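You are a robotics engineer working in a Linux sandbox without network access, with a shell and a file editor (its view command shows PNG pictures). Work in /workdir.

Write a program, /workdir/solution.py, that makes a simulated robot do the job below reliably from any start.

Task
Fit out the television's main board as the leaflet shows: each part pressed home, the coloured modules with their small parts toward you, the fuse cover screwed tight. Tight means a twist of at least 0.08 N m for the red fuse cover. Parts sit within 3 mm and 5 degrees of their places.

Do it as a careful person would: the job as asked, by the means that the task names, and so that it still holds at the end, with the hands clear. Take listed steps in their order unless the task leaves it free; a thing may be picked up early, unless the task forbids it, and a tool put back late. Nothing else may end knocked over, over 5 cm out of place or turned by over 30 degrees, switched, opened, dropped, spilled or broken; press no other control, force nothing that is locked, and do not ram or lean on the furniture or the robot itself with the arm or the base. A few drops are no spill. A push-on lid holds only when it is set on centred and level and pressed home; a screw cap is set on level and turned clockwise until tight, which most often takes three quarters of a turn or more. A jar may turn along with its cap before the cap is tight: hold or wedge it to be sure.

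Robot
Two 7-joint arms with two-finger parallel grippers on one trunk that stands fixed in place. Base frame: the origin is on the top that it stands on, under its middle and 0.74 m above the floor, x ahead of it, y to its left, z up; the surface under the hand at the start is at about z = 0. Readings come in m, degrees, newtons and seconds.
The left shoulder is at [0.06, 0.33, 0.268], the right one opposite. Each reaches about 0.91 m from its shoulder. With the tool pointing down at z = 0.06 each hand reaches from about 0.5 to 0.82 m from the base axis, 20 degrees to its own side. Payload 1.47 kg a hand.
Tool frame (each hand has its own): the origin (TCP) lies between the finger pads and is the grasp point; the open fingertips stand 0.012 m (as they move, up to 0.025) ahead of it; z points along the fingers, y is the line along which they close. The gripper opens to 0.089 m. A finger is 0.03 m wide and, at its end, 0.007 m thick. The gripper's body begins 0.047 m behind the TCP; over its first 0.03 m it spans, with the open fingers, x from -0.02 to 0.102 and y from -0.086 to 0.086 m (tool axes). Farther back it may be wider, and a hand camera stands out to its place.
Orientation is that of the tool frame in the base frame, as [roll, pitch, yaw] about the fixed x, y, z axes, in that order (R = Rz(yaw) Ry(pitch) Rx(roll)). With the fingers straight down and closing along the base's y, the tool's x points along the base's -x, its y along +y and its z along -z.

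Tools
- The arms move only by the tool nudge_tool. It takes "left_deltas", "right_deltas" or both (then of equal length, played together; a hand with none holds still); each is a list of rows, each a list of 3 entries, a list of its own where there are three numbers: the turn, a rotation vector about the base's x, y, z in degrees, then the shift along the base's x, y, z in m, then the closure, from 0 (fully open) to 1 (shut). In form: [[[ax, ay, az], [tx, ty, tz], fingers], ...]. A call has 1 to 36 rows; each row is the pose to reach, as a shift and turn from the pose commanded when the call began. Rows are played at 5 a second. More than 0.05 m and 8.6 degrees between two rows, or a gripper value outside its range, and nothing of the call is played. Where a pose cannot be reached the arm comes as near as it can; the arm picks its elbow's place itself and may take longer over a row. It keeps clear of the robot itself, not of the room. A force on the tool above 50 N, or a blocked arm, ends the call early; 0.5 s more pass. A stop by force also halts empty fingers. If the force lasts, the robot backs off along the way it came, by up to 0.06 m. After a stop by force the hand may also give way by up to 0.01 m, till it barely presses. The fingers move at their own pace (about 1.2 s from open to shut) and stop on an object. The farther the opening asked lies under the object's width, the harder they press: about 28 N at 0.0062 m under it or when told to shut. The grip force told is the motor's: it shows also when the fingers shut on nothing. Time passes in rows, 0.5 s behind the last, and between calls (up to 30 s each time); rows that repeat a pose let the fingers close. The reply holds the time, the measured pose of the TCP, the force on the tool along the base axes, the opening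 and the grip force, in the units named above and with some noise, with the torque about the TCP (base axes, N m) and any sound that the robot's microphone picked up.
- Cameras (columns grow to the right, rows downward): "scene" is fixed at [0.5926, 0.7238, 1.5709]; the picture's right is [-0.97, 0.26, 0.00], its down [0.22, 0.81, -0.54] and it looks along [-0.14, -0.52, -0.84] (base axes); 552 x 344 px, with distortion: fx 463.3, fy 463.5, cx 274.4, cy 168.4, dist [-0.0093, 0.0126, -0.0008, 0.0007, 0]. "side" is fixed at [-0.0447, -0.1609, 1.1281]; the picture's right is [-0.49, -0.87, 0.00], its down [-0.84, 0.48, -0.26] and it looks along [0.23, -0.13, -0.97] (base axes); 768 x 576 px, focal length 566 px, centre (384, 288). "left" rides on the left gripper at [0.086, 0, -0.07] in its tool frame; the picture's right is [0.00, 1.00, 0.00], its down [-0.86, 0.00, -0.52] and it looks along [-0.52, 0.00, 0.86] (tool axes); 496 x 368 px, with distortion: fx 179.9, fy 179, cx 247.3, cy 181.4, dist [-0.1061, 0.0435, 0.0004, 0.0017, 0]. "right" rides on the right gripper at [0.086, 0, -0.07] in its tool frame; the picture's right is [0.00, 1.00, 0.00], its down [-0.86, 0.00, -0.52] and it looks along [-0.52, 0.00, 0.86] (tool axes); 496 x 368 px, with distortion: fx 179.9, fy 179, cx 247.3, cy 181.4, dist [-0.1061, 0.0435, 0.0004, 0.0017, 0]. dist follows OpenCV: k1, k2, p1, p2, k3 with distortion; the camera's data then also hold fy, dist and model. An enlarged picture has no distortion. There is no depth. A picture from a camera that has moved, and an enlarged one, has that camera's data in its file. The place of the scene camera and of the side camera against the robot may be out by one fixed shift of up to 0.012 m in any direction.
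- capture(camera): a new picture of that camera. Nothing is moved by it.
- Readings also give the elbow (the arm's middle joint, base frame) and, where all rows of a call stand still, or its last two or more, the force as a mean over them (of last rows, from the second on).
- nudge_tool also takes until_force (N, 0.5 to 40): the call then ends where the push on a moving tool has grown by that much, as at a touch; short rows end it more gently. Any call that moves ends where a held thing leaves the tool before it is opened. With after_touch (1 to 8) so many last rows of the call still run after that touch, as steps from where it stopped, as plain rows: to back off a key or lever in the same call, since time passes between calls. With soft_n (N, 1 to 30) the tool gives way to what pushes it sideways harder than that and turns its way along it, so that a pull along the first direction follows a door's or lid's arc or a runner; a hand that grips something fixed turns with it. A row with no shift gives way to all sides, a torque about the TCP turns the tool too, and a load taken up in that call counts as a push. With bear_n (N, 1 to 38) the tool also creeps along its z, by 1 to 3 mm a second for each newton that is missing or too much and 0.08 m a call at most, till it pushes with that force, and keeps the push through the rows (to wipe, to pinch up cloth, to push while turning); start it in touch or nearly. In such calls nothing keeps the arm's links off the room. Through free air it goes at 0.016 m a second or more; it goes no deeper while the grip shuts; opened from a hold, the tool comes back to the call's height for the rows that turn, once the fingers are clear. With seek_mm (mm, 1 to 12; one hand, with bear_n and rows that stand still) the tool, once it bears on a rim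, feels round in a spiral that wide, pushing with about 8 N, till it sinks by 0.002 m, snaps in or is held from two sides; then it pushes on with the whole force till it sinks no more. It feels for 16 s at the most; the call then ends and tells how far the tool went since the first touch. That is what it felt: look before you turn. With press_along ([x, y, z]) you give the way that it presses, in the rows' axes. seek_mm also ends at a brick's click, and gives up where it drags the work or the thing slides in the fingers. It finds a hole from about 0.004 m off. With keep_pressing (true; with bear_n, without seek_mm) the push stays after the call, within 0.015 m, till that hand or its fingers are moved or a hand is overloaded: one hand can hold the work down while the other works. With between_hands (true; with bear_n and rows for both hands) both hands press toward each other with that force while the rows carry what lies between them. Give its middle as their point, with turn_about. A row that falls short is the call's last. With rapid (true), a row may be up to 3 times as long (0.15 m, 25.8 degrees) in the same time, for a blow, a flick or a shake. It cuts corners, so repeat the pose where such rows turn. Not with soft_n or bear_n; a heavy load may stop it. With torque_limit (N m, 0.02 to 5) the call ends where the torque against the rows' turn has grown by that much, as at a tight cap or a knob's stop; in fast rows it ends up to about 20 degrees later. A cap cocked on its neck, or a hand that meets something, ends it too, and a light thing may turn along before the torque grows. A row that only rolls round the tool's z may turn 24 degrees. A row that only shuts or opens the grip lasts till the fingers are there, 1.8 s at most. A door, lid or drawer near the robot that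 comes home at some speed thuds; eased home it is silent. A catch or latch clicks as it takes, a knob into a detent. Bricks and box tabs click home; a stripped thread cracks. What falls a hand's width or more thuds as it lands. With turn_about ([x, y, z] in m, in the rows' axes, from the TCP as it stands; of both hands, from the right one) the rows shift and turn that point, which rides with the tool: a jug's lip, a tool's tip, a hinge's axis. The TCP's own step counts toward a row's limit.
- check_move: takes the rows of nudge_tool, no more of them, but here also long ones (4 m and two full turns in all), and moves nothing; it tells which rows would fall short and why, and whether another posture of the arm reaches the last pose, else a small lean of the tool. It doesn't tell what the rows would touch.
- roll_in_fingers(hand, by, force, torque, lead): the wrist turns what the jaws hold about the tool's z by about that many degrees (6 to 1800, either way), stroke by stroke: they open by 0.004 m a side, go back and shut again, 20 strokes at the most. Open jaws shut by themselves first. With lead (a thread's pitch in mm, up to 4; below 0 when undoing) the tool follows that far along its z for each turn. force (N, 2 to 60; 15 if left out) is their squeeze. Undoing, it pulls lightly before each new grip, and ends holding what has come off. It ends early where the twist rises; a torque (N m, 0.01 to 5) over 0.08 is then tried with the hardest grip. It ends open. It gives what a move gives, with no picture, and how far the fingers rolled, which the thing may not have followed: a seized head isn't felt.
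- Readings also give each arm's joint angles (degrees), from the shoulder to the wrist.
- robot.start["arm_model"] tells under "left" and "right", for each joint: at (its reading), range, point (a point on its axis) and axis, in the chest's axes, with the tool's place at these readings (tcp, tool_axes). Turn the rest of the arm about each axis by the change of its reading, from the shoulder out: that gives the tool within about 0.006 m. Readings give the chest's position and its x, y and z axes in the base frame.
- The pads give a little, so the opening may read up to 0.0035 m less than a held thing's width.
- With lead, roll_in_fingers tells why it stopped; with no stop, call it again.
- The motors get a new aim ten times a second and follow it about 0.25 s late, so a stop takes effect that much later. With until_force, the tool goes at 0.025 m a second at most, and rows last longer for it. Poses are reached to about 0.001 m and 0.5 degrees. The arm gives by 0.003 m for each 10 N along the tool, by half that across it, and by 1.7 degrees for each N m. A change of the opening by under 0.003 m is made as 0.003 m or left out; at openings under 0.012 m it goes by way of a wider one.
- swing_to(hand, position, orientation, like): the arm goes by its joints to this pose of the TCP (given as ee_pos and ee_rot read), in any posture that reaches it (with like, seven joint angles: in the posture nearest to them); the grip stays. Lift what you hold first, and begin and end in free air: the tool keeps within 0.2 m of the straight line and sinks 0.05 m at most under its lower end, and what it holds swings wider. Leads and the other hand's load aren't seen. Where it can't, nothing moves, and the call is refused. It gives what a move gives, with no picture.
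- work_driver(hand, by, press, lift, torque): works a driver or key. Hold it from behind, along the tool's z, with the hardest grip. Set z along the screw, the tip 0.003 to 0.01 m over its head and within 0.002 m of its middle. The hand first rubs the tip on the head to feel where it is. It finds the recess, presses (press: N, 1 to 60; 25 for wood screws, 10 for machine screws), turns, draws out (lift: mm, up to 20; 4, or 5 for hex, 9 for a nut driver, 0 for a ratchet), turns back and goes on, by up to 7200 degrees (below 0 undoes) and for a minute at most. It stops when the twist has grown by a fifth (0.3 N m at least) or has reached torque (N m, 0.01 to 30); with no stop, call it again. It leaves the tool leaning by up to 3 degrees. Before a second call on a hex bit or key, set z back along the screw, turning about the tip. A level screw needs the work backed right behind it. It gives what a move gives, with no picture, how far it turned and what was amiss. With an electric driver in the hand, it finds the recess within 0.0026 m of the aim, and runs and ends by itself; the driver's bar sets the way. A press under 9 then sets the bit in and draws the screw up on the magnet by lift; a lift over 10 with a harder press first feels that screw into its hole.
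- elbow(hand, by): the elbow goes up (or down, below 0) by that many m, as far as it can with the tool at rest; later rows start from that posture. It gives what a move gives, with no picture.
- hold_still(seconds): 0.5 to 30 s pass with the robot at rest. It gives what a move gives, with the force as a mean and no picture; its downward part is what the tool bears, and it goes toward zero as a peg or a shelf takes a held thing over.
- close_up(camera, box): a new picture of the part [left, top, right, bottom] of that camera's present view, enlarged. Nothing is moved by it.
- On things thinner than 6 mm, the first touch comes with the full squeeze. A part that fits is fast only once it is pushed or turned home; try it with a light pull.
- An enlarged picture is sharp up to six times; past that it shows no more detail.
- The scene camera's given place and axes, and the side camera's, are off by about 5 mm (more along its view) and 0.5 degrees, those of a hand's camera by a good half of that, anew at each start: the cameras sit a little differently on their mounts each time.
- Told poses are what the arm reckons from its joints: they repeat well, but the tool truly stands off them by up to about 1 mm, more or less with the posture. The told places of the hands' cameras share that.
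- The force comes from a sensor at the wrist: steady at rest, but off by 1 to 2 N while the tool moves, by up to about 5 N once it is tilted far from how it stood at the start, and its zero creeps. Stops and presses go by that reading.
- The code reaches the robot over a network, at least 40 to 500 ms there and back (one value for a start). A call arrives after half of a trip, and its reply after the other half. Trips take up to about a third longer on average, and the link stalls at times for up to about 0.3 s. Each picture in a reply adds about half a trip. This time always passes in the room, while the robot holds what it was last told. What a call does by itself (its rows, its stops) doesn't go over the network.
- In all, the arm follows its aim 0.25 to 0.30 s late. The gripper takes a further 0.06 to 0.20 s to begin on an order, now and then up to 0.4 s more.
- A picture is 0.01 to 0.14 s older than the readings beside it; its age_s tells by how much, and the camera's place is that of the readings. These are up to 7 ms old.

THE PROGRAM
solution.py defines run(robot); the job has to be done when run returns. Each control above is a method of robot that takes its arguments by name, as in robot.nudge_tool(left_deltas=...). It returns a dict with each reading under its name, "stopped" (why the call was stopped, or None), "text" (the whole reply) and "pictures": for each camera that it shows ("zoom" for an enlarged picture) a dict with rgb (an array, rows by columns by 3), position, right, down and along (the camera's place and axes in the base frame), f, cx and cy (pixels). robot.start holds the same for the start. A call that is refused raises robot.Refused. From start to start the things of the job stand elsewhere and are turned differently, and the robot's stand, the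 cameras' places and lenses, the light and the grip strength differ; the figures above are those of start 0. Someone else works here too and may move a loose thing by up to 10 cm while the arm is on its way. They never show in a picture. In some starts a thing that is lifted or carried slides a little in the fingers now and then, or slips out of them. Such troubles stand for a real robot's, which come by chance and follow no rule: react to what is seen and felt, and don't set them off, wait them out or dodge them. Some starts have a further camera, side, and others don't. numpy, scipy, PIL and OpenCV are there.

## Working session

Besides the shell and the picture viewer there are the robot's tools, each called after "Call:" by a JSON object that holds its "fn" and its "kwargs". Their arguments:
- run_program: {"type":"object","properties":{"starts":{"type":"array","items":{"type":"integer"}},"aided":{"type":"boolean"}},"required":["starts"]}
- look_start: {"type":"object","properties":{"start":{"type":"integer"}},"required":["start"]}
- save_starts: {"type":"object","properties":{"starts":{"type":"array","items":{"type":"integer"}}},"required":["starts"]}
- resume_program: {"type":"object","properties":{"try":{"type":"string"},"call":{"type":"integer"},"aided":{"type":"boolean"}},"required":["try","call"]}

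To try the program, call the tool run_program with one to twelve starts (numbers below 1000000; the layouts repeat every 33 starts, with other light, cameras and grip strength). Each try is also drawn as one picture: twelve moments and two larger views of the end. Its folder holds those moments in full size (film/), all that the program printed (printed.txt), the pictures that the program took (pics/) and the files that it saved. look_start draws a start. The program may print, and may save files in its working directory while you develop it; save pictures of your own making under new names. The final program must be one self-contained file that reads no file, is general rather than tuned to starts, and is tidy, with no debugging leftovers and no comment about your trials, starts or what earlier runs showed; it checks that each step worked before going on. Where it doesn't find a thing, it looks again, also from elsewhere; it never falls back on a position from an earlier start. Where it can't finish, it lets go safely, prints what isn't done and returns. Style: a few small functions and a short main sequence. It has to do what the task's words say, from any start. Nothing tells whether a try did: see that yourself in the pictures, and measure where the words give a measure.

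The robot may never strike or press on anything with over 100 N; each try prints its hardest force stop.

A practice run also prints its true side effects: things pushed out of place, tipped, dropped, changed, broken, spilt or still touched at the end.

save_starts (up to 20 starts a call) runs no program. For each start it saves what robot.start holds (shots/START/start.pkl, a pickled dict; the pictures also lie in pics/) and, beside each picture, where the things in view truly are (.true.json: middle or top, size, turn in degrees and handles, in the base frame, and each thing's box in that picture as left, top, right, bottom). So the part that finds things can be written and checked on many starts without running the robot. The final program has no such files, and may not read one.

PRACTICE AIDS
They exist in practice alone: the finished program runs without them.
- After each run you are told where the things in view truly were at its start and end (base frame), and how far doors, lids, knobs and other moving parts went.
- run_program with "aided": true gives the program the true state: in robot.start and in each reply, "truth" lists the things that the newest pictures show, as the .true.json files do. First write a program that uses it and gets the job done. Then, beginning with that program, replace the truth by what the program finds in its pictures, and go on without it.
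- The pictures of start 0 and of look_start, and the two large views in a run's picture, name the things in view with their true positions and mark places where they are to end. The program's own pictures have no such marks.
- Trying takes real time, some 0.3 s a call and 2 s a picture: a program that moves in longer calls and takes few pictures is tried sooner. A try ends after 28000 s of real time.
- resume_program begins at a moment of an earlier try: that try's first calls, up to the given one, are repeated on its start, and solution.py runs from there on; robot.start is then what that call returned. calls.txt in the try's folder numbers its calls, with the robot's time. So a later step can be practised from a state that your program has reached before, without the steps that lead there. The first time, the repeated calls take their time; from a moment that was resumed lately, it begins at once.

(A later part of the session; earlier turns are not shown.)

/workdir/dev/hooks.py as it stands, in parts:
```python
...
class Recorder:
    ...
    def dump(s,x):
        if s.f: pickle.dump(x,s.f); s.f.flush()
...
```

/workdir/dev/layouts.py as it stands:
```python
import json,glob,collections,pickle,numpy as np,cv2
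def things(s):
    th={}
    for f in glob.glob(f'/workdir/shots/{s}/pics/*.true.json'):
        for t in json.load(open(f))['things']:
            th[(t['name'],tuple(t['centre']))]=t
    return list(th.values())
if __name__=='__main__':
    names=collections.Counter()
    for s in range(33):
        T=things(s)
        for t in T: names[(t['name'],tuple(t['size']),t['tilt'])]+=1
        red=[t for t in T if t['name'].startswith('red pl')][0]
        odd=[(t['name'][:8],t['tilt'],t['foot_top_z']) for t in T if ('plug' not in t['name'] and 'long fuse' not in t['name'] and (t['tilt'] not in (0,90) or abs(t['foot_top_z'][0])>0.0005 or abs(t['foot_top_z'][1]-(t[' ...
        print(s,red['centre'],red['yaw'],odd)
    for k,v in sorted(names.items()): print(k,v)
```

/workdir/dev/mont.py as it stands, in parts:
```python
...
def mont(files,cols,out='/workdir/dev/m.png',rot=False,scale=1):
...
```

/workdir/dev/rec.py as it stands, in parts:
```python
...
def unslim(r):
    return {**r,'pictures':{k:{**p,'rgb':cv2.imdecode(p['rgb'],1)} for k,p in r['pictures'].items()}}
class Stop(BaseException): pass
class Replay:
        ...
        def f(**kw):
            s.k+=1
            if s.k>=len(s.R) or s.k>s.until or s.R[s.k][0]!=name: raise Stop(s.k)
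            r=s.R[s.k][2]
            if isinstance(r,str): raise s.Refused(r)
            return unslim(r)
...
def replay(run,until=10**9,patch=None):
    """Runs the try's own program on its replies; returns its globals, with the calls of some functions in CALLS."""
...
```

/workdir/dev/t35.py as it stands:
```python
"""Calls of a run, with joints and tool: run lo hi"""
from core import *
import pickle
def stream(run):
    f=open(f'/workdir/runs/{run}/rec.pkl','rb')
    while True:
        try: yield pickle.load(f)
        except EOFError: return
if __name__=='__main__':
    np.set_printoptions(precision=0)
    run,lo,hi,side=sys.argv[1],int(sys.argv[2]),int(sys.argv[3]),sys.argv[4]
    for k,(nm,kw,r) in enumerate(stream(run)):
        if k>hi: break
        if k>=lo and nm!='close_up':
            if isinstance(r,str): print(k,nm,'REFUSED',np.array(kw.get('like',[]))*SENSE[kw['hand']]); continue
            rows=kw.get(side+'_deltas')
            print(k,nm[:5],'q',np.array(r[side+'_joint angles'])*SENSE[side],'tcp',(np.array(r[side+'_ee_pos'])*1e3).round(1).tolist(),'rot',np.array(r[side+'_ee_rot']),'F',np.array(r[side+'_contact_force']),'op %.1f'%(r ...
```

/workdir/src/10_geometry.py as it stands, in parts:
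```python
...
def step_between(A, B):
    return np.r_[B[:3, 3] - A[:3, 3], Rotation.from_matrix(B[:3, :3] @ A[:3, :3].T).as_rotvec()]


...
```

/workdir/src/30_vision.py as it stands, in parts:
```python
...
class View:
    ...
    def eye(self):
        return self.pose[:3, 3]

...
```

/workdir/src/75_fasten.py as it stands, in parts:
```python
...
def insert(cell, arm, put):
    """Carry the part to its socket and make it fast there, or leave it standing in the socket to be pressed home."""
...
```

```bash
cd /workdir && ls dev shots | head -120 | tr '\n' ' '; cat dev/s13.py; cat dev/cover.py; cat dev/rec.py
```

```text
dev: ba.py ba2.py boardviews.pkl bound.pkl bound2.pkl build.py cal13.pkl cal13.py caps.py carve.pkl carve.py core.py cover.log cover.py edit.py em.py fit_board.py fit_board2.py fit_leaf.py fit_left.py fit_palette.py fit_parts.py found13.pkl harvest.py hooks.py keep.py label0.py label1.py label2.py layouts.png layouts.py lib0.py looks.py m.png m2.png mont.py old ortho.py plot_layouts.py poses13.pkl rec.py room.py s1.py s10.py s11.py s12.py s13.py s2.py s3.py s4.py s5.py s6.py s7.py s8.py s9.py t1.py t10.py t11.py t12.py t13.py t14.py t15.py t16.py t17.py t18.py t19.py t2.py t20.py t21.py t22.py t23.py t24.py t25.py t26.py t27.py t28.py t29.py t3.py t30.py t31.py t32.py t33.py t34.py t35.py t36.py t37.py t38.py t39.py t4.py t5.py t6.py t7.py t8.py t9.py tones.pkl  shots: 0 1 10 11 12 13 14 15 16 17 18 19 2 20 21 22 23 24 25 26 27 28 # survey only
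def _run(robot):
    cell=Cell(robot); get_bearings(cell); survey(cell,STEPS[0][0],cell.board)
    P('FINAL',[k.name for k in missing(cell)]); pickle.dump([(q.kind.name,q.pose) for q in cell.parts],open('parts.pkl','wb'))
from core import *
from layouts import things
from label1 import NAMES
F=pickle.load(open('dev/found13.pkl','rb'))
class Fake:
    start={f'{s}_{k}':v for s in SHOULDER for k,v in dict(ee_pos=[0,0,1],ee_rot=[0,0,0],contact_force=[0,0,0],opening=.089).items()}
    start.update({f'{s}_joint angles':PARKED*SENSE[s] for s in SHOULDER})
def world(s,flip):
    T=things(s); red=[t for t in T if t['name'].startswith('red pl')][0]['centre']; B=pose([red[0]+.013,red[1]-.282,0])
    cell=Cell(Fake); cell.board=B
    for t in T:
        k=NAMES[t['name'][:6]]; R=turn(Z,t['yaw']-90+(180 if 'plug' in t['name'] else 180*flip))@turn(Y,t['tilt'] if t['tilt']<40 else 90)
        c=np.array(t['centre']); 
        if t['tilt']>40: c[2]=max(c[2],k.half[0])
        cell.parts.append(Part(k,pose(c)@R@pose(-k.middle)))
    if s in F:
        cell.leaflet=F[s][0]@LEAFLET_LEAN; cell.parts+=[Part(COVER,pose(apply(P,COVER.middle)*[1,1,0])) for n,P in F[s][1] if n=='fuse cover']
    else:
        for u in np.arange(.15,.24,.01):
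            cell.leaflet=B@pose([u,0,0])@LEAFLET_LEAN
            if not any(abs(p.middle[1]-B[1,3])<.2 and p.middle[0]-B[0,3]>u-.035 for p in cell.parts): break
    return cell
def test(a):
    s,flip=a; cell=world(s,flip); line=''; t0=time.time(); worst=0
    for kind,at in STEPS:
        seat=cell.board@pose(np.r_[at,kind.seat]*MM); part=next((p for p in cell.parts if p.kind is kind and not p.home),None)
        if part is None: part=Part(kind,seat,True); cell.parts.append(part); line+=' -'; continue
        t=time.time()
        try:
            m=Planner(cell,part,seat,0).first_move()
            if m is None: raise Setback()
            line+=' %s%d%s'%(m.arm.side[0],m.stopovers,'(%d/%d)'%(lean_of(part.pose@m.grasp.tool),lean_of(m.put.pose@m.grasp.tool)) if V else '')
            if m.stopovers>(abs(part.pose[2,2])<.7): line+='!'+kind.name[:4]
        except Setback as e: line+=' FAIL:'+kind.name[:5]+str((apply(inverse(cell.board),part.middle)*1e3).round())
        worst=max(worst,time.time()-t)
        part.pose,part.home=seat,True
    print(s,flip,'%.1f %.1f'%(time.time()-t0,worst),line,flush=True)
V='v' in sys.argv
if __name__=='__main__':
    from multiprocessing import Pool
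    S=[int(a) for a in sys.argv[1:] if a.isdigit()] or range(33)
    Pool(2).map(test,[(s,f) for s in S for f in ((0,1) if 'b' in sys.argv else (0,))],1)
import pickle,cv2,numpy as np,glob
def records(run):
    f=open(glob.glob(f'/workdir/runs/{run}')[0]+'/rec.pkl','rb'); out=[]
    while True:
        try: out.append(pickle.load(f))
        except EOFError: return out
def unslim(r):
    return {**r,'pictures':{k:{**p,'rgb':cv2.imdecode(p['rgb'],1)} for k,p in r['pictures'].items()}}
class Stop(BaseException): pass
class Replay:
    class Refused(Exception): pass
    def __init__(s,run,until=10**9): s.R=records(run); s.start=unslim(s.R[0][2]); s.k=0; s.until=until
    def __getattr__(s,name):
        def f(**kw):
            s.k+=1
            if s.k>=len(s.R) or s.k>s.until or s.R[s.k][0]!=name: raise Stop(s.k)
            r=s.R[s.k][2]
            if isinstance(r,str): raise s.Refused(r)
            return unslim(r)
        return f
def replay(run,until=10**9,patch=None):
    """Runs the try's own program on its replies; returns its globals, with the calls of some functions in CALLS."""
    G={'REPLAY':int(run.split('start')[1])+33*4*1000,'__name__':'sol'}
    import sys,types; m=types.ModuleType('sol'); m.__dict__.update(G); sys.modules['sol']=m; G=m.__dict__
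    exec(compile(open(f'/workdir/runs/{run}/solution.py').read(),'sol','exec'),G)
    if patch: patch(G)
    try: G['run'](Replay(run,until))
    except Stop as e: G['STOPPED']=e
    return G
```

```bash
cd /workdir && awk '$1>=1330 && $1<=1760' runs/023_start339/log.txt | grep -v -E "REFUSED|was refused" | cut -c1-260 | head -120
```

```text
1332  2180 check_hold   sup 0.40 0.55 0.57 0.57 change [-1.3 -0.4 -0.8 -0.2 -0.2 -0.1] z[  0   0 100] T[orange [ 4.9 -2.5 -1.5] -91.0 1 [0.111, 0.146]]
1336  2190 touch_down   by [ 0.   0.3 -6.4] force [-0.2 -0.2  0.4] over floor 5.4
1350  2210 inspect(3s) relay [  69 -141   16] ->  [  64.3 -140.6   19.8] z[  0   0 100] y[  -1 -100    0] T[orange [ 0.3 -1.6  1.8] -91.0 0 [0.0, 0.035]] (rel:0.44 rel*:0.44)
1350  2210 first_move left stopovers 0 cost 3.0 lean 15/15 w 22.0 open 36/36 tool [-8.3  0.  51.8] to [192.9 114.1  28.2]
1375  2239 FORGET relay [  64. -141.   20.] carry
1386  2252 inspect(2s) relay [  65 -141   16] ->  [  64.6 -141.6   17.9] z[  0   0 100] y[  -1 -100    0] T[orange [ 0.6 -2.6 -0.1] -91.0 0 [0.0, 0.035]] (rel:0.49 rel*:0.48)
1386  2252 survey(3s) missing [] fuse [ 187 -330   16]; power  [ 380 -297   19]; relay [ 225 -272   16]; fuse c [384  -7  14]; relay [  65 -142   18]
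1396  2267 inspect(2s) relay [  65 -142   18] ->  [  63.9 -140.4   20.2] z[  0   0 100] y[  1 100   0] T[orange [-0.1 -1.4  2.2] -91.0 0 [0.0, 0.035]] (rel:0.46 rel*:0.46)
1396  2267 first_move left stopovers 0 cost 3.1 lean 15/15 w 22.0 open 36/36 tool [ 6.7  0.  46. ] to [192.9 114.1  28.2]
1420  2292 FORGET relay [  64. -140.   20.] carry
1436  2317 inspect(2s) relay [  63 -139   18] ->  [  64.1 -141.2   19.9] z[  0   0 100] y[  0 100   0] T[orange [ 0.1 -2.2  1.9] -91.0 0 [0.0, 0.035]] (rel:0.47 rel*:0.47)
1436  2317 survey(3s) missing [] fuse [ 187 -330   16]; power  [ 380 -297   19]; relay [ 225 -272   16]; fuse c [384  -7  14]; relay [  64 -141   20]
1448  2338 inspect(3s) relay [  64 -141   20] ->  [  64.2 -141.    19.5] z[  0   0 100] y[ -4 100   0] T[orange [ 0.2 -2.   1.5] -91.0 0 [0.0, 0.035]] (rel:0.37 rel*:0.37)
1448  2338 first_move right stopovers 0 cost 3.6 lean 15/15 w 18.0 open 32/32 tool [ 0.   7.6 49.5] to [192.9 114.1  28.2]
1459  2361 take   sup 0.75 refined [-0.9  1.6 -0.5  0.1 -0.4 -2.8] opening 18.1
1465  2374 check_hold   sup 0.75 0.51 0.55 0.55 change [-1.6  0.  -0.5 -0.3 -1.1 -0. ] z[ -1   2 100] T[orange [-1.1 -0.8  1.5] 90.0 1 [0.048, 0.084]]
1467  2376 line_up   sup 0.60 socket [-0.3 -0.3  0.2]
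1470  2379 touch_down   by [ 0.4  0.  -2.6] force [0.4 0.1 0.1] over floor 12.7
1480  2391 press   SNAP 9.2:3 8.3:5 8.0:8 7.3:12 6.6:14 6.2:15 5.5:19 5.0:23 2.3:20 2.3:-1 xy [0.4 0.1] left [ 0.9  3.3 -0.6]
1484  2395 looks_seated   True sup 0.69 misfit [0.5 2.9 1.7] T[orange [-1.1 -0.9 -1.3] 90.0 1 [0.029, 0.065]]
1484  2395 insert RESULT relay True
1484  2395 ==== STEP 14 relay
1494  2409 inspect(3s) relay [ 225 -272   16] ->  [ 225.5 -270.4   17.3] z[85 53  0] y[-53  85   0] T[orange [ 0.5 -2.4  2.3] 122.0 90 [0.006, 0.024]] (rel:0.38 rel*:0.38)
1494  2409 first_move right stopovers 1 cost 2.2 lean 30/60 w 22.0 open 36/36 tool [-24.1   0.   34.9] to [ 348.7 -420.8   -0. ]
1504  2429 take   sup 0.64 refined [-0.9  1.5 -0.7  0.1 -0.7 -0.7] opening 22.1
1506  2436    . swing_to stopped (right hand): the arm was blocked (forearm on something outside); t []
1506  2436 SETBACK the right arm didn't arrive: stopped (right hand): the arm was blocked (forearm on something outside); the commanded pose is now the measured one
1506  2436 move_on right stopovers 1 cost 0.9 lean 29/60 w 22.0 open 0/36 tool [-24.5   0.   34.8] to [ 608.6 -180.7    0. ]
1507  2438    . swing_to stopped (right hand): the arm was blocked (forearm on something outside); t []
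1507  2438 SETBACK the right arm didn't arrive: stopped (right hand): the arm was blocked (forearm on something outside); the commanded pose is now the measured one
1507  2438 move_on right stopovers 1 cost 0.7 lean 29/60 w 22.0 open 0/36 tool [-24.5   0.   34.8] to [ 368.7 -420.8   -0. ]
1508  2441    . swing_to stopped (right hand): the arm was blocked; the commanded pose is now the me []
1508  2441 SETBACK the right arm didn't arrive: stopped (right hand): the arm was blocked; the commanded pose is now the measured one
1508  2441 move_on right stopovers 1 cost 0.8 lean 29/60 w 22.0 open 0/36 tool [-24.5   0.   34.8] to [ 448.7 -400.8    0. ]
1509  2444    . swing_to stopped (right hand): the arm was blocked (forearm on something outside); t []
1509  2444 SETBACK the right arm didn't arrive: stopped (right hand): the arm was blocked (forearm on something outside); the commanded pose is now the measured one
1509  2444 move_on right stopovers 2 cost 0.7 lean 29/30 w 22.0 open 0/36 tool [-24.5   0.   34.8] to [ 431.1 -220.8    9. ]
1511  2448 check_hold   sup 0.64 0.59 0.61 0.53 change [ 0.3  0.9  0.5  0.2 -0.1 -0.1] z[100   0   0] T[orange [-0.9 -1.   1.2] 90.0 91 [0.108, 0.126]]
1515  2458 touch_down   by [ 0.1  0.6 -3.5] force [0.3 0.  0.2] over floor 8.3
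1524  2469 inspect relay [ 449 -221   10] ->  [ 447.7 -220.3    9.4] z[100   0   3] y[  0 100   1] T[orange [-1.3 -0.3  0.4] 90.0 90 [0.0, 0.018]] (rel:0.57)
1524  2469 first_move right stopovers 1 cost 2.4 lean 28/60 w 22.0 open 36/36 tool [-24.1   0.   34.9] to [ 608.6 -180.7    0. ]
1532  2485 take   sup 0.67 refined [ 0.7 -0.1  1.  -0.6 -0.2 -0.2] opening 22.1
1536  2497 check_hold   sup 0.67 0.59 0.60 0.60 change [ 0.4  0.4 -0.2  0.1 -2.3 -0.1] z[  4   3 100] T[orange [-1.2 -0.6 -0.5] 120.0 2 [0.111, 0.147]]
1540  2507 touch_down   by [ 0.5 -0.1 -5.3] force [-0.1  0.2  0.4] over floor 6.7
1552  2524 inspect(2s) relay [ 609 -181   17] ->  [ 609.1 -180.2   17.8] z[  0  -1 100] y[-50  87   0] T[orange [-0.9 -0.2 -0.2] 120.0 0 [0.0, 0.035]] (rel:0.57)
1552  2524 first_move right stopovers 0 cost 1.7 lean 1/0 w 18.0 open 32/32 tool [-0.  -0.  41.1] to [192.9  67.1  28.3]
1561  2543 take   sup 0.72 refined [-0.   0.2  0.4  0.4  0.9  0.2] opening 18.1
1568  2556 check_hold   sup 0.72 0.55 0.67 0.42 change [-0.5  0.5  0.9 -0.1  1.9  0. ] z[  0   3 100] T[orange [-0.4  0.  -0.1] 90.0 1 [0.049, 0.085]]
1570  2558 line_up   sup 0.61 socket [ 0.4  0.4 -0.2]
1573  2561 touch_down   by [ 0.2  0.6 -4.2] force [-0.2  0.3 -0.1] over floor 11.7
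1582  2572 press   SNAP 7.9:3 7.3:6 6.8:9 6.6:15 5.3:16 5.0:19 4.4:23 1.3:19 1.3:-1 xy [-0.2 -0.2] left [ 0.4  3.3 -1.2]
1586  2576 looks_seated   True sup 0.76 misfit [0.6 1.8 0.9] T[orange [-1.1 -0.9 -1.2] 90.0 1 [0.029, 0.065]]
1586  2576 insert RESULT relay True
1586  2576 ==== STEP 15 fuse
1596  2590 inspect fuse [ 187 -330   16] ->  [ 187.1 -330.8   15.1] z[  0   0 100] y[  0 100   0] T[long f [ 0.1 -5.8 -6.9] -90.0 0 [0.006, 0.038]] (fus:0.45 fus*:0.50)
1596  2590 first_move left stopovers 0 cost 3.2 lean 15/15 w 6.3 open 20/20 tool [ 8.2  0.  46.6] to [192.9  14.   29.4]
1603  2603 SETBACK the fuse isn't where it was
1603  2603 FORGET fuse [ 187. -331.   15.] carry
1619  2628 inspect fuse [ 186 -326   22] ->  [ 187.6 -331.6   14.3] z[  0   0 100] y[  0 100   0] T[long f [ 0.6 -6.6 -7.7] -90.0 0 [0.006, 0.038]] (fus:0.50 fus*:0.47)
1625  2637 survey(3s) missing [] power  [ 380 -297   19]; fuse c [384  -7  14]; fuse [ 188 -332   14]
1634  2650 inspect fuse [ 188 -332   14] ->  [ 187.5 -331.4   15.2] z[  0   0 100] y[  0 100   0] T[long f [ 0.5 -6.4 -6.8] -90.0 0 [0.006, 0.038]] (fus:0.47 fus*:0.50)
1634  2650 first_move left stopovers 0 cost 3.2 lean 15/15 w 6.3 open 20/20 tool [ 8.2  0.  46.6] to [192.9  14.   29.4]
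1641  2663 SETBACK the fuse isn't where it was
1641  2663 FORGET fuse [ 188. -331.   15.] carry
1657  2687 inspect fuse [ 187 -327   21] ->  [ 187.3 -330.3   16.4] z[  0   0 100] y[  0 100   0] T[long f [ 0.3 -5.3 -5.6] -90.0 0 [0.006, 0.038]] (fus:0.50 fus*:0.46)
1663  2696 survey(2s) missing [] power  [ 380 -297   19]; fuse c [384  -7  14]; fuse [ 187 -330   16]
1672  2707 inspect fuse [ 187 -330   16] ->  [ 187.3 -331.1   15.1] z[  0   0 100] y[  0 100   0] T[long f [ 0.3 -6.1 -6.9] -90.0 0 [0.006, 0.038]] (fus:0.45 fus*:0.51)
1672  2707 first_move left stopovers 0 cost 3.6 lean 15/15 w 6.3 open 20/20 tool [ 8.2  0.  46.6] to [192.9  14.   29.4]
1679  2719 SETBACK the fuse isn't where it was
1679  2719 FORGET fuse [ 187. -331.   15.] carry
1695  2743 inspect fuse [ 186 -326   22] ->  [ 187.4 -330.7   16. ] z[  0   3 100] y[  0 100  -3] T[long f [ 0.4 -5.7 -6. ] -90.0 0 [0.006, 0.038]] (fus:0.53)
1700  2751 survey(2s) missing [] power  [ 380 -297   19]; fuse c [384  -7  14]; fuse [ 187 -331   16]
1709  2763 inspect fuse [ 187 -331   16] ->  [ 187.4 -331.    15.1] z[  0   0 100] y[  0 100   0] T[long f [ 0.4 -6.  -6.9] -90.0 0 [0.006, 0.038]] (fus:0.50 fus*:0.46)
1709  2763 first_move left stopovers 0 cost 3.4 lean 0/0 w 6.3 open 20/20 tool [ 5.2 -3.  47.8] to [192.9  14.   29.4]
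1716  2775 SETBACK the fuse isn't where it was
1716  2775 FORGET fuse [ 187. -331.   15.] carry
1732  2798 inspect fuse [ 186 -326   22] ->  [ 187.6 -331.3   14.9] z[  0   0 100] y[  0 100   0] T[long f [ 0.6 -6.3 -7.1] -90.0 0 [0.006, 0.038]] (fus:0.47 fus*:0.54)
1738  2807 survey(2s) missing [] power  [ 380 -297   19]; fuse c [384  -7  14]; fuse [ 188 -331   15]
1747  2820 inspect fuse [ 188 -331   15] ->  [ 187.4 -330.8   16. ] z[  0   0 100] y[  0 100   0] T[long f [ 0.4 -5.8 -6. ] -90.0 0 [0.006, 0.038]] (fus:0.45 fus*:0.50)
1747  2820 first_move left stopovers 0 cost 3.5 lean 15/15 w 6.3 open 20/20 tool [12.1  7.  45. ] to [192.9  14.   29.4]
1756  2837 take   sup 0.50 refined [-1.2  1.7  0.4 -0.3  0.   0. ] opening 6.1
```

```bash
cd /workdir && export OMP_NUM_THREADS=1 OPENBLAS_NUM_THREADS=1 && awk '$1>=1756 && $1<=2100' runs/023_start339/log.txt | grep -v -E "REFUSED|was refused" | cut -c1-230 | head -60; cat dev/t17.py; python3 dev/t17.py 300 023_start339:1587:1603; python3 - <<'E'
import sys; sys.path.insert(0,'dev')
from core import *
from layouts import things
for s in range(33):
    T=things(s); red=[t for t in T if t['name'].startswith('red pl')][0]['centre']; b=np.array([red[0]+.013,red[1]-.282])*1e3
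    print(s,b.round(),end=' | ')
E
```

```text
1756  2837 take   sup 0.50 refined [-1.2  1.7  0.4 -0.3  0.   0. ] opening 6.1
1761  2847 check_hold   sup 0.50 0.09 0.49 0.45 change [-1.6  1.3 -0.5 -0.3 -1.3  0.1] z[  2   1 100] T[long f [-4.  -1.5 -4.5] -118.0 1 [0.067, 0.099]]
1762  2847 SETBACK the socket for the fuse isn't to be seen
1762  2847 move_on left stopovers 0 cost 0.3 lean 15/14 w 6.3 open 0/20 tool [12.2  8.2 44. ] to [192.9  14.   29.4]
1767  2856 check_hold   sup 0.28 0.51 0.66 0.53 change [ 3.4 -0.3 -5.1 -0.   4.7 -0.1] z[ -7  -4 100] T[long f [ 0.1 -3.2 -0.7] -88.0 1 [0.066, 0.098]]
1768  2856 SETBACK the socket for the fuse isn't to be seen
1768  2856 move_on left stopovers 1 cost 0.3 lean 14/19 w 6.3 open 0/20 tool [11.1  7.3 38.9] to [  88.6 -140.9    0. ]
1771  2862 check_hold   sup 0.20 0.64 0.64 0.38 change [-0.2  0.  -0.2  0.  -0.1 -0. ] z[  0   0 100] T[long f [ 0.8 -3.9  0.1] -87.0 3 [0.11, 0.142]]
1775  2872 touch_down   by [ 0.3  0.  -5.1] force [0.  0.  0.3] over floor 7.0
1787  2890 inspect fuse [  89 -141   16] -> NOTHING T[long f [ 1.5 -3.   0. ] -87.0 0 [0.0, 0.032]] ()
1787  2890 SETBACK the fuse isn't where it was
1804  2915 inspect fuse [234  68  30] -> NOTHING  (fus:0.39 fus*:0.19)
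1810  2922 inspect fuse [234  28  34] -> NOTHING  (fus:0.27 fus*:0.31)
1819  2936 inspect fuse [309  -9  31] -> NOTHING  (fus:0.35 fus*:0.36)
1825  2947 inspect fuse [193  14  45] -> NOTHING  ()
1839  2970 inspect fuse [180 152  33] -> NOTHING  ()
1852  2988 inspect(3s) fuse [ 119 -359    1] -> NOTHING  (fus:0.14 fus*:0.10)
1867  3013 inspect fuse [158 155  31] -> NOTHING  ()
1876  3025 inspect fuse [157 138  32] -> NOTHING  ()
1910  3084 inspect(2s) fuse [477 321   1] -> NOTHING  (fus:0.23 fus*:0.23)
1928  3110 inspect(2s) fuse [650  94   2] -> NOTHING  (fus:0.42 fus*:0.29)
1936  3122 inspect(3s) fuse [649  69   2] -> NOTHING  (fus:0.22 fus*:0.22)
1945  3136 inspect(2s) fuse [649   7   3] -> NOTHING  (fus:0.14 fus*:0.00)
1952  3145 inspect(3s) fuse [649 -24   2] -> NOTHING  (fus:0.22 fus*:0.23)
1959  3154 inspect(2s) fuse [649  36   4] -> NOTHING  (fus:0.29 fus*:0.30)
1978  3187 inspect fuse [241 146  43] -> NOTHING  (fus:0.00 fus*:0.07)
2010  3238 inspect fuse [193  14  45] -> NOTHING  (fus:0.00 fus*:0.23)
2036  3280 inspect fuse [261 -63  87] -> NOTHING  (fus:0.52 fus*:0.27)
2048  3296 inspect fuse [312 -78  32] -> NOTHING  ()
2054  3305 inspect fuse [310 -60  31] -> NOTHING  ()
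2060  3315 inspect fuse [315 -76  82] -> NOTHING  ()
2066  3326 inspect fuse [318 -83  95] -> NOTHING  ()
2072  3336 inspect fuse [316 -59  96] -> NOTHING  ()
2084  3352 inspect fuse [448 -77   2] -> NOTHING  (fus:0.22 fus*:0.16)
2096  3369 inspect fuse [247 -37  30] -> NOTHING  (fus:0.31 fus*:0.12)
from core import *
from rec import *
def zooms(run,a,b,size=330):
    R=records(run); out=[]
    for k,(nm,kw,r) in enumerate(R):
        if nm=='close_up' and a<=k<=b:
            im=unslim(r)['pictures']['zoom']['rgb'][...,::-1]; f=size/max(im.shape); im=cv2.resize(im,None,fx=f,fy=f,interpolation=cv2.INTER_AREA); cv2.putText(im,'%s %d'%(run[4:],k),(3,14),0,.45,(0,255,255),1); out.append(im)
    return out
if __name__=='__main__':
    ims=[]; size=330
    for a in sys.argv[1:]:
        if a.isdigit(): size=int(a); continue
        run,lo,hi=a.split(':'); ims+=zooms(run,int(lo),int(hi),size)
    mont(ims,min(len(ims),2000//size)); print(len(ims))
4
0 [ 310. -290.] | 1 [ 360. -140.] | 2 [360.  60.] | 3 [ 360. -340.] | 4 [310.  60.] | 5 [360. -90.] | 6 [360.  60.] | 7 [ 360. -140.] | 8 [ 360. -140.] | 9 [260.  60.] | 10 [ 360. -140.] | 11 [360.  60.] | 12 [ 310. -190.] | 13 [360.  10.] | 14 [360. -40.] | 15 [360.  60.] | 16 [360.  60.] | 17 [360.  60.] | 18 [360.  60.] | 19 [360.  60.] | 20 [360.  60.] | 21 [ 360. -240.] | 22 [310. -90.] | 23 [360. -40.] | 24 [360.  60.] | 25 [360.  60.] | 26 [360. -40.] | 27 [360.  60.] | 28 [360. -40.] | 29 [360.  60.] | 30 [360.  60.] | 31 [ 360. -140.] | 32 [360. -90.] | 
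```

View /workdir/dev/m.png

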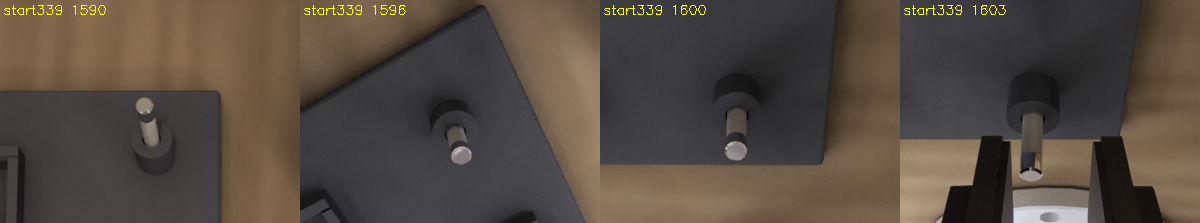

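```bash
cd /workdir && export OMP_NUM_THREADS=1 OPENBLAS_NUM_THREADS=1 && cat > dev/t17.py <<'E'
from t35 import *
from rec import unslim
def zooms(run,a,b,size=330):
    out=[]
    for k,(nm,kw,r) in enumerate(stream(run)):
        if k>b: break
        if nm=='close_up' and a<=k:
            im=unslim(r)['pictures']['zoom']['rgb'][...,::-1]; f=size/max(im.shape); im=cv2.resize(im,None,fx=f,fy=f,interpolation=cv2.INTER_AREA); cv2.putText(im,'%s %d'%(run[4:],k),(3,14),0,.45,(0,255,255),1); out.append(im)
    return out
if __name__=='__main__':
    ims=[]; size=330
    for a in sys.argv[1:]:
        if a.isdigit(): size=int(a); continue
        run,lo,hi=a.split(':'); ims+=zooms(run,int(lo),int(hi),size)
    mont(ims,min(len(ims),1600//size)); print(len(ims))
E
python3 dev/t17.py 380 023_start339:1757:1787; python3 dev/t35.py 023_start339 1757 1787 left | cut -c1-170
```

```text
9
1757 nudge q [ -61.   41.  -18.   74.   -4.   62. -103.] tcp [198.8, -322.2, 154.5] rot [180.  16.  30.] F [-0.  1. -0.] op 6.1 6 rows [-0.1, 0.2, 109.7] 
1758 swing q [-30. -13. -26. 141. -21.  61. -44.] tcp [206.7, 14.6, 154.8] rot [180.  15.   0.] F [ 0.  0. -0.] op 6.1 goal [-30. -13. -27. 141. -21.  61. -44.] 
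1760 nudge q [-30.  -6. -28. 144. -20.  51. -44.] tcp [207.2, 13.7, 106.1] rot [180.  15.   0.] F [-0.  0.  0.] op 6.1 3 rows [0.4, -0.6, -48.9] 
1763 nudge q [-30. -12. -27. 141. -21.  61. -44.] tcp [207.3, 13.6, 153.9] rot [-180.   15.    0.] F [-0.  0.  0.] op 6.1 3 rows [0.0, 0.0, 47.6] 
1764 swing q [-20. -22. -36. 148. -32.  57. -64.] tcp [205.3, 21.9, 154.3] rot [-180.   14.   30.] F [-0.  1.  0.] op 6.1 goal [-20. -23. -36. 148. -33.  57. -64.] 
1766 nudge q [-20. -15. -38. 152. -33.  46. -63.] tcp [204.7, 22.3, 105.1] rot [-180.   14.   30.] F [-0.  0.  0.] op 6.1 3 rows [-0.2, 0.4, -49.0] 
1769 nudge q [-21. -22. -35. 148. -33.  56. -64.] tcp [205.0, 22.3, 150.1] rot [-180.   14.   30.] F [-0.  0.  0.] op 6.1 3 rows [0.1, -0.1, 44.8] 
1770 swing q [-40.   2. -38. 131. -24.  44. -92.] tcp [99.9, -133.5, 148.7] rot [-180.   18.   30.] F [-0.  1.  0.] op 6.1 goal [-43.   2. -36. 131. -24.  44. -92.] 
1772 nudge q [-40.   2. -38. 131. -24.  44. -92.] tcp [100.9, -134.2, 148.9] rot [-180.   18.   30.] F [-0.  0. -0.] op 6.1 2 rows [0.1, -0.6, -0.0] 
1773 nudge q [-45.  19. -35. 135. -16.  25. -94.] tcp [99.3, -133.6, 43.8] rot [-180.   18.   30.] F [0. 1. 0.] op 6.1 6 rows [-1.2, 0.6, -105.2] 
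1774 nudge q [-45.  20. -35. 135. -16.  24. -94.] tcp [99.6, -133.6, 38.7] rot [-180.   18.   30.] F [-0.  1.  1.] op 6.1 14 rows [0.0, 0.0, -12.1] stopped in row 8 (left
1775 nudge q [-45.  20. -35. 135. -16.  24. -94.] tcp [99.6, -133.6, 38.7] rot [-180.   18.   30.] F [0. 1. 0.] op 6.1 3 rows [0.0, 0.0, 0.0] 
1776 nudge q [-45.  20. -35. 135. -16.  24. -94.] tcp [99.6, -133.6, 38.7] rot [-180.   18.   30.] F [-0.  1.  0.] op 6.1 3 rows [0.0, 0.0, 0.0] 
1777 nudge q [-45.  20. -35. 135. -16.  24. -94.] tcp [99.6, -133.6, 38.6] rot [-180.   18.   30.] F [0. 0. 0.] op 19.9 1 rows [0.0, 0.0, 0.0] 
1778 nudge q [-41.   4. -38. 132. -23.  42. -92.] tcp [98.7, -134.6, 138.9] rot [-180.   18.   30.] F [-0.  1. -0.] op 19.9 6 rows [0.2, -0.4, 100.2] 
1779 swing q [-22.  -8. -18. 100. -12.  82. -46.] tcp [381.7, -2.4, 394.6] rot [169.   2.   8.] F [-0.  0. -0.] op 19.9 goal [-20.  -8. -19. 100. -12.  82. -46.] 
1780 swing q [ -0. -20.   0.  68.  -0. 122.  -0.] tcp [329.3, 330.0, 617.9] rot [180. -10.   0.] F [-0.  0.  0.] op 19.9 goal [  0. -20.   0.  68.   0. 122.   0.] 
1781 swing q [ -0. -20.   0.  68.  -0. 122.  -0.] tcp [329.4, 330.1, 618.0] rot [180. -10.   0.] F [0. 1. 0.] op 19.9 goal [ 20. -33.  22. 113.   8.  97. -28.] 
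1782 swing q [ -0. -20.   0.  68.  -0. 122.  -0.] tcp [329.4, 330.1, 618.0] rot [180. -10.   0.] F [-0.  0.  0.] op 19.9 goal [ 40. -45.  44. 158.  17.  71. -56.] 
1783 nudge q [ -0. -20.   0.  68.  -0. 122.  -0.] tcp [329.3, 330.1, 618.0] rot [180. -10.   0.] F [-0.  0.  0.] op 19.9  
1785 swing q [ -0. -20.   0.  68.  -0. 122.  -0.] tcp [329.4, 330.1, 618.0] rot [180. -10.   0.] F [-0.  1.  0.] op 19.9 goal [   7.  -29.  -10.  162.   12.   79. -156.] 
1786 nudge q [ -0. -20.   0.  68.  -0. 122.  -0.] tcp [329.4, 330.1, 618.0] rot [180. -10.   0.] F [-0.  0.  0.] op 19.9  
```

View /workdir/dev/m.png

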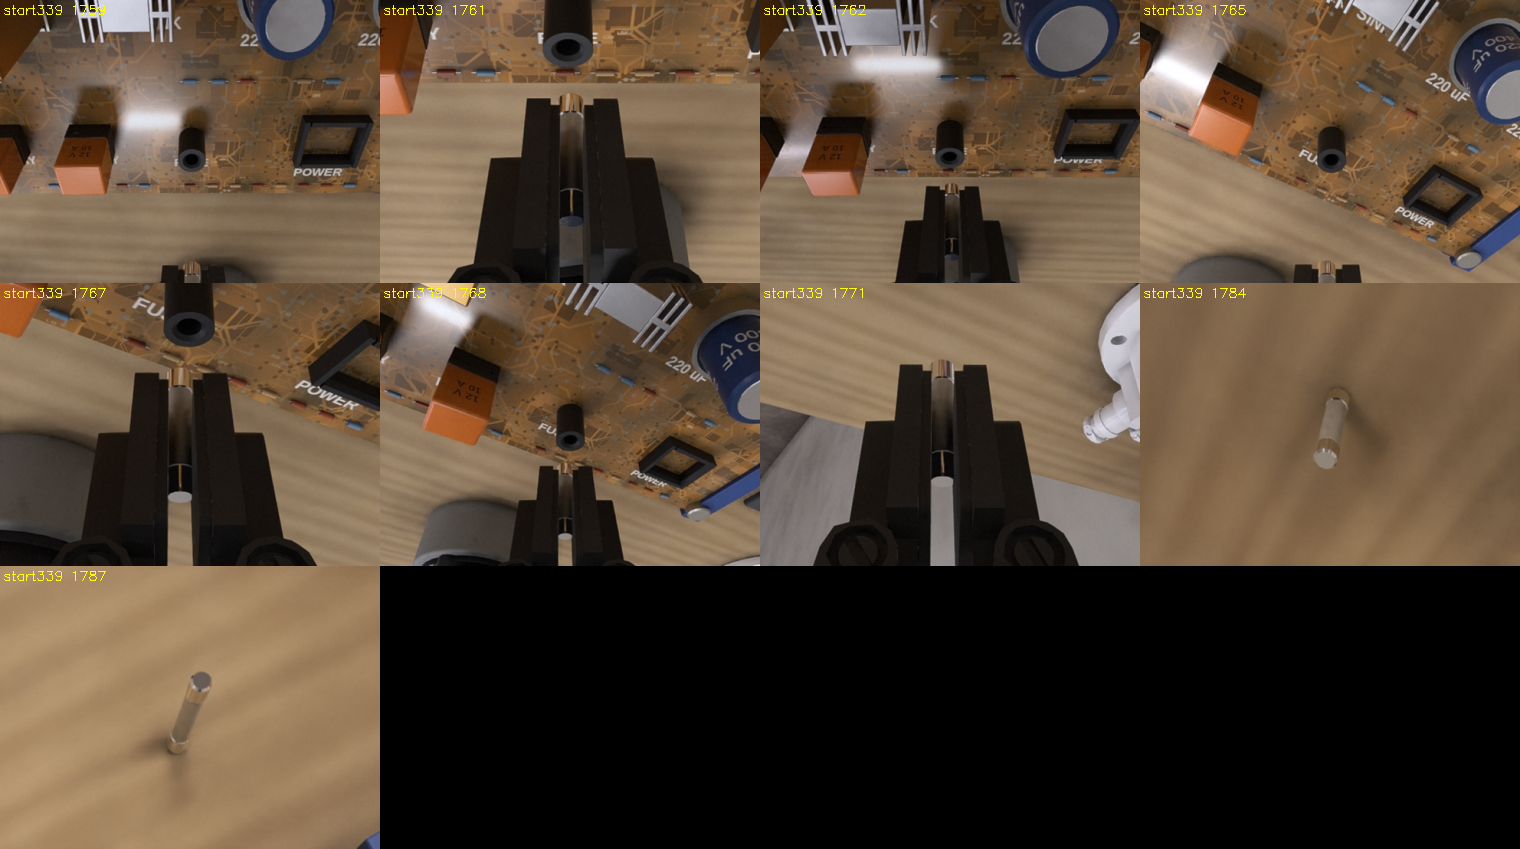

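```bash
cd /workdir && export OMP_NUM_THREADS=1 OPENBLAS_NUM_THREADS=1 && grep -h -E "^ *[0-9]+ +[0-9]+ (line_up|calibrate)" runs/023_start339/log.txt | cut -c1-120; for s in 330 331 334 342 352 356 360; do grep -h "line_up" runs/023_start$s/log.txt | awk '{printf "%s ",$5}'; echo; done; cat dev/t34.py dev/t33.py
```

```text
  18    26 calibrate(2s) left mount [-1.8  1.6 -4.2 -0.1 -0.  -0. ] board [260.4  57.6  -0.4  -0.1   0.    0.2]
  32    45 calibrate(2s) right mount [ 0.1  3.5 -2.  -0.4  0.1 -0.1] board [258.5  59.2  -0.7  -0.1   0.    0. ]
 256   412 line_up   sup 0.34 socket [ 0.4 -0.8  0.8]
 300   474 line_up   sup 0.36 socket [0.6 0.6 1.5]
 338   531 line_up   sup 0.69 socket [-0.  -0.5  0.6]
 437   696 line_up   sup 0.62 socket [0.1 0.1 0.1]
 570   910 line_up   sup 0.51 socket [-0.3  0.2  0.3]
 810  1378 line_up   sup 0.67 socket [0.1 0.4 0.2]
 847  1435 line_up   sup 0.46 socket [ 1.1  0.  -1.5]
 896  1502 line_up   sup 0.64 socket [-0.2 -0.6  0.2]
 935  1556 line_up   sup 0.42 socket [-0.1 -1.4  1. ]
1019  1660 line_up   sup 0.56 socket [ 1.6 -0.7 -0.8]
1055  1713 line_up   sup 0.47 socket [-0.4 -0.8 -1.7]
1158  1894 line_up   sup 0.56 socket [-0.1  0.2  0.6]
1221  2002 line_up   sup 0.56 socket [0.1 0.1 0.5]
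1294  2121 line_up   sup 0.51 socket [-0.7 -0.8 -0.4]
1467  2376 line_up   sup 0.60 socket [-0.3 -0.3  0.2]
1570  2558 line_up   sup 0.61 socket [ 0.4  0.4 -0.2]
0.64 0.62 0.64 0.50 0.50 0.64 0.65 0.61 0.62 0.61 0.50 0.51 0.56 0.55 0.56 0.53 0.53 0.57 0.49 0.48 
0.61 0.69 0.67 0.55 0.59 0.63 0.65 0.63 0.59 0.65 0.59 0.63 0.56 0.58 0.58 0.67 0.61 0.65 
0.62 0.59 0.65 0.55 0.53 0.62 0.65 0.62 0.56 0.60 0.55 0.48 0.56 0.63 0.57 0.63 0.59 0.63 
0.66 0.66 0.61 0.50 0.52 0.61 0.63 0.62 0.65 0.60 0.50 0.56 0.53 0.56 0.58 0.54 0.59 0.48 
0.64 0.69 0.66 0.60 0.51 0.55 0.60 0.65 0.63 0.62 0.58 0.59 0.60 0.58 0.53 0.65 0.56 0.55 
0.66 0.64 0.62 0.58 0.60 0.67 0.68 0.66 0.59 0.66 0.59 0.48 0.56 0.58 0.62 0.66 0.59 0.59 
0.66 0.66 0.65 0.52 0.51 0.67 0.62 0.57 0.59 0.55 0.54 0.58 0.58 0.59 0.56 0.61 0.57 0.46 
from harvest import *
ims=[]; G=recognise.__globals__; p0=pinpoint
for a in sys.argv[1:]:
    run,call=a.split(':'); g=[g for g in load('','free',run) if g['call']==int(call)][0]
    ss=[unpack(d) for d in g['sights']]; fits=[]
    def pp(kind,*a):
        r=p0(kind,*a); ga=judge(kind.skin,r[0][None],ss)[:,0]; fits.append((merit(kind,*r,ss),kind,r[0]))
        print('  ',kind.name,'sup %.2f merit %.1f'%(r[1],fits[-1][0]),ga.round(),'bulk %.0f low %.1f'%(kind.bulk,apply(r[0],kind.corners)[:,2].min()*1e3),apply(r[0],kind.middle)*1e3,r[0][:3,2]); return r
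    G['pinpoint']=pp; print(a,truth_of(g),[s.view.eye for s in ss])
    r=recognise([NAMED[k] for k in g['kinds']],Part(NAMED[g['guess_kind']],g['guess']),g['feet'],ss); print('  ->',r and r.kind.name)
    _,k,T=(0,r.kind,r.pose) if r else max(fits,key=lambda f:f[0]) if fits else (0,NAMED[g['guess_kind']],g['guess'])
    for s in ss:
        im=draw(s.view,[(k.solids,T)],K=2); f=400/max(im.shape); ims.append(cv2.resize(im,None,fx=f,fy=f,interpolation=cv2.INTER_AREA))
mont(ims,4)
from harvest import *
def test(g):
    k=NAMED[g['kind']]; ss=[unpack(d) for d in g['sights']]; t=truth_of(g); guess=Part(NAMED[g.get('guess_kind',g['kind'])],g['guess']); log=[]
    p0=pinpoint
    def pp(kind,*a):
        r=p0(kind,*a); ga=judge(kind.skin,r[0][None],ss)[:,0]; log.append((kind.name[:7],round(r[1],2),round(merit(kind,*r,ss),1),round(ga[0]/(ga[1]+1),1))); return r
    G=recognise.__globals__; G['pinpoint']=pp; t0=time.process_time()
    z=apply(g['pose'],k.corners)[:,2].min()
    r=recognise([NAMED[n] for n in g.get('kinds',[g['kind']])],guess,g.get('feet',[guess.middle*[1,1,0]+Z*(0 if z<.004 else .006 if z<.012 else .029)]),ss); G['pinpoint']=p0
    same=r and r.kind is k; tr=r and truth_of(dict(g,kind=r.kind.name,pose=r.pose))
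    return g['run'],g['call'],k.name,bool(t),r.kind.name if r else None,misfit(k,r.pose,g['pose'])*[1e3,1e3,1] if same else None,[tuple(map(lambda x:x if isinstance(x,str) else float(x),l)) for l in log],(r.middle-tr['centre'])*1e3 if tr else None,time.process_time()-t0
def one(run): return [test(g) for g in load('','free',run)]
if __name__=='__main__':
    from multiprocessing import Pool
    D=[f.split('/')[1] for a in sys.argv[1:] for f in sorted(glob.glob(f'runs/{a}'))]; R=sum(Pool(2,maxtasksperchild=1).map(one,D,1),[]); pickle.dump(R,open('/tmp/R.pkl','wb'))
    print(len(R),'cpu',np.percentile([r[-1] for r in R],[50,100]),'rejected false',sum(not r[3] and not r[4] for r in R))
    for r in R:
        if not r[3] and not r[4]: continue
        if r[4]!=r[2] or (r[5]>[2,2,8]).any() or (r[7] is not None and np.abs(r[7]).max()>3): print(*r[:6],r[7],r[6][-4:])
```

```bash
cd /workdir && export OMP_NUM_THREADS=1 OPENBLAS_NUM_THREADS=1 && cat > dev/t40.py <<'E'
"""Collect the calibration views of runs -> /tmp/cal/RUN.pkl"""
from t35 import *
import rec,os
os.makedirs('/tmp/cal',exist_ok=True)
def first(run,n=80):
    out=[]
    for k,x in enumerate(stream(run)):
        out.append(x)
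        if k>=n: break
    return out
rec.records=first
for run in [f.split('/')[1] for a in sys.argv[1:] for f in sorted(glob.glob(f'runs/{a}'))]:
    D=dict(views=[],board0=None)
    def patch(G):
        c=G['calibrate']; v=G['Cell'].view
        def view(cell,arm,points=None):
            r=v(cell,arm,points)
            if points is not None: D['views'].append((arm.side,dict(rgb=r.rgb.astype(np.uint8),position=r.told[:3,3],right=r.told[:3,0],down=r.told[:3,1],along=r.told[:3,2],f=r.f,cx=r.centre[0],cy=r.centre[1]),arm.wood,[(a.side,a.joints,a.tcp,a.opening) for a in cell.arms]))
            return r
        G['Cell'].view=view
        def cal(cell,arm):
            if D['board0'] is None: D['board0']=cell.board
            c(cell,arm); D[arm.side]=(arm.mount,cell.board)
            if arm.side=='right': raise rec.Stop()
        G['calibrate']=cal
    try: rec.replay(run,patch=patch)
    except Exception as e: print(run,'ERR',e); continue
    if 'right' in D: pickle.dump(D,open(f'/tmp/cal/{run}.pkl','wb')); print(run,len(D['views']),step_between(np.eye(4),D['board0'])[[0,1,5]]*[1e3,1e3,57.3],*[(step_between(np.eye(4),D[s][1])*np.repeat([1e3,57.3],3)).round(1) for s in('left','right')],flush=True)
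E
timeout 560 python3 dev/t40.py '023*' '022*' '021*'
```

```text
023_start330 8 [ 314.8 -288.5    0. ] [ 310.6 -290.6    0.2    0.    -0.     0. ] [ 310.2 -290.6   -0.1    0.    -0.1   -0.1]
023_start331 8 [ 360.5 -139.6    0.3] [ 360.3 -140.9   -0.3   -0.    -0.     0. ] [ 360.1 -141.    -0.5    0.    -0.1    0.3]
023_start334 8 [309.3  63.6  -0.4] [310.1  60.5  -0.1  -0.    0.    0.1] [310.4  60.   -0.2  -0.   -0.   -0. ]
023_start339 8 [267.3  57.6  -0.2] [260.4  57.6  -0.4  -0.1   0.    0.2] [258.5  59.2  -0.7  -0.1   0.    0. ]
023_start342 8 [ 312.  -184.4    0.1] [ 308.7 -189.7   -0.6    0.    -0.     0. ] [ 308.5 -190.    -0.7   -0.    -0.    -0.1]
023_start352 8 [312.2 -83.    0.2] [310.4 -89.3  -0.4   0.   -0.    0. ] [308.9 -89.2   0.1   0.1  -0.1  -0.1]
023_start356 8 [362.8 -42.1  -0.1] [359.1 -40.2   0.1   0.   -0.   -0.1] [358.9 -40.3   0.3   0.   -0.    0. ]
023_start360 8 [365.8  62.7  -0.2] [360.2  59.4   0.1  -0.   -0.   -0.1] [359.7  59.8  -0.1   0.   -0.1  -0.1]
022_start0 8 [ 311.3 -290.3   -0.1] [ 311.1 -288.9   -0.     0.1   -0.    -0.1] [ 310.  -289.5   -0.2    0.1   -0.    -0.1]
022_start1 8 [ 362.3 -137.3    0.3] [ 360.1 -139.6   -0.3    0.    -0.     0. ] [ 359.8 -139.8    0.     0.1   -0.     0.1]
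022_start12 8 [ 315.6 -188.     0. ] [ 310.8 -190.     0.1    0.1   -0.1    0.1] [ 310.9 -189.5   -0.2    0.1   -0.1   -0. ]
022_start15 8 [362.3  60.4  -0.1] [359.8  60.4  -0.2  -0.   -0.   -0.1] [360.   60.3  -0.2   0.   -0.   -0. ]
022_start22 8 [308.2 -85.3  -0.2] [310.  -89.1  -0.2   0.   -0.   -0. ] [309.  -89.5  -0.7   0.   -0.   -0. ]
022_start26 8 [357.8 -35.9   0. ] [360.1 -40.2  -0.3   0.   -0.   -0.1] [358.8 -40.7  -0.4   0.   -0.    0.1]
022_start30 8 [354.   59.5  -0.1] [358.   60.8  -0.    0.    0.    0.3] [359.3  60.8  -0.4   0.   -0.   -0. ]
022_start4 8 [308.1  62.4   0.1] [308.6  60.2   0.3  -0.   -0.    0.2] [309.   60.2   0.5  -0.   -0.   -0.2]
021_start0 8 [ 311.2 -290.3   -0.1] [ 311.  -289.1   -0.     0.1   -0.    -0.2] [ 309.8 -289.4   -0.2    0.1   -0.    -0.1]
021_start12 8 [ 315.9 -188.1    0.1] [ 310.7 -190.1    0.2    0.1   -0.1   -0.1] [ 310.9 -189.5   -0.1    0.1   -0.1    0. ]
021_start15 8 [362.4  60.7  -0.2] [360.   60.5  -0.2   0.   -0.   -0. ] [360.1  60.3  -0.2   0.   -0.1   0. ]
021_start18 8 [363.4  61.8  -0. ] [359.9  60.   -0.1  -0.   -0.    0.1] [360.2  60.1   0.   -0.   -0.   -0.2]
021_start2 8 [360.4  59.3  -0.1] [360.   61.1  -0.2   0.   -0.    0. ] [359.8  60.9   0.    0.   -0.1   0.1]
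021_start22 8 [308.8 -85.4  -0.1] [310.  -89.1  -0.2   0.   -0.   -0. ] [309.1 -89.5  -0.7   0.   -0.    0. ]
021_start26 8 [355.8 -37.7   0.3] [359.9 -40.4  -0.4   0.   -0.   -0.2] [358.8 -40.9  -0.5  -0.   -0.    0.1]
021_start28 8 [362.5 -38.9   0.1] [359.8 -39.8   0.1   0.   -0.    0. ] [358.6 -41.3   0.2  -0.1   0.    0. ]
021_start30 8 [354.2  59.2  -0.1] [358.1  60.7  -0.    0.    0.    0.3] [359.3  60.8  -0.4   0.   -0.    0. ]
021_start4 8 [306.5  62.3   0.2] [308.7  60.1   0.3  -0.   -0.    0.1] [308.9  60.2   0.5  -0.   -0.   -0. ]
021_start6 8 [357.2  65.9   0.1] [359.5  61.2  -0.1   0.   -0.   -0.1] [359.5  61.2  -0.5   0.   -0.    0. ]
021_start9 8 [256.4  62.2   0.1] [259.5  60.    0.2  -0.   -0.   -0.2] [259.7  59.8   0.   -0.   -0.    0. ]
```

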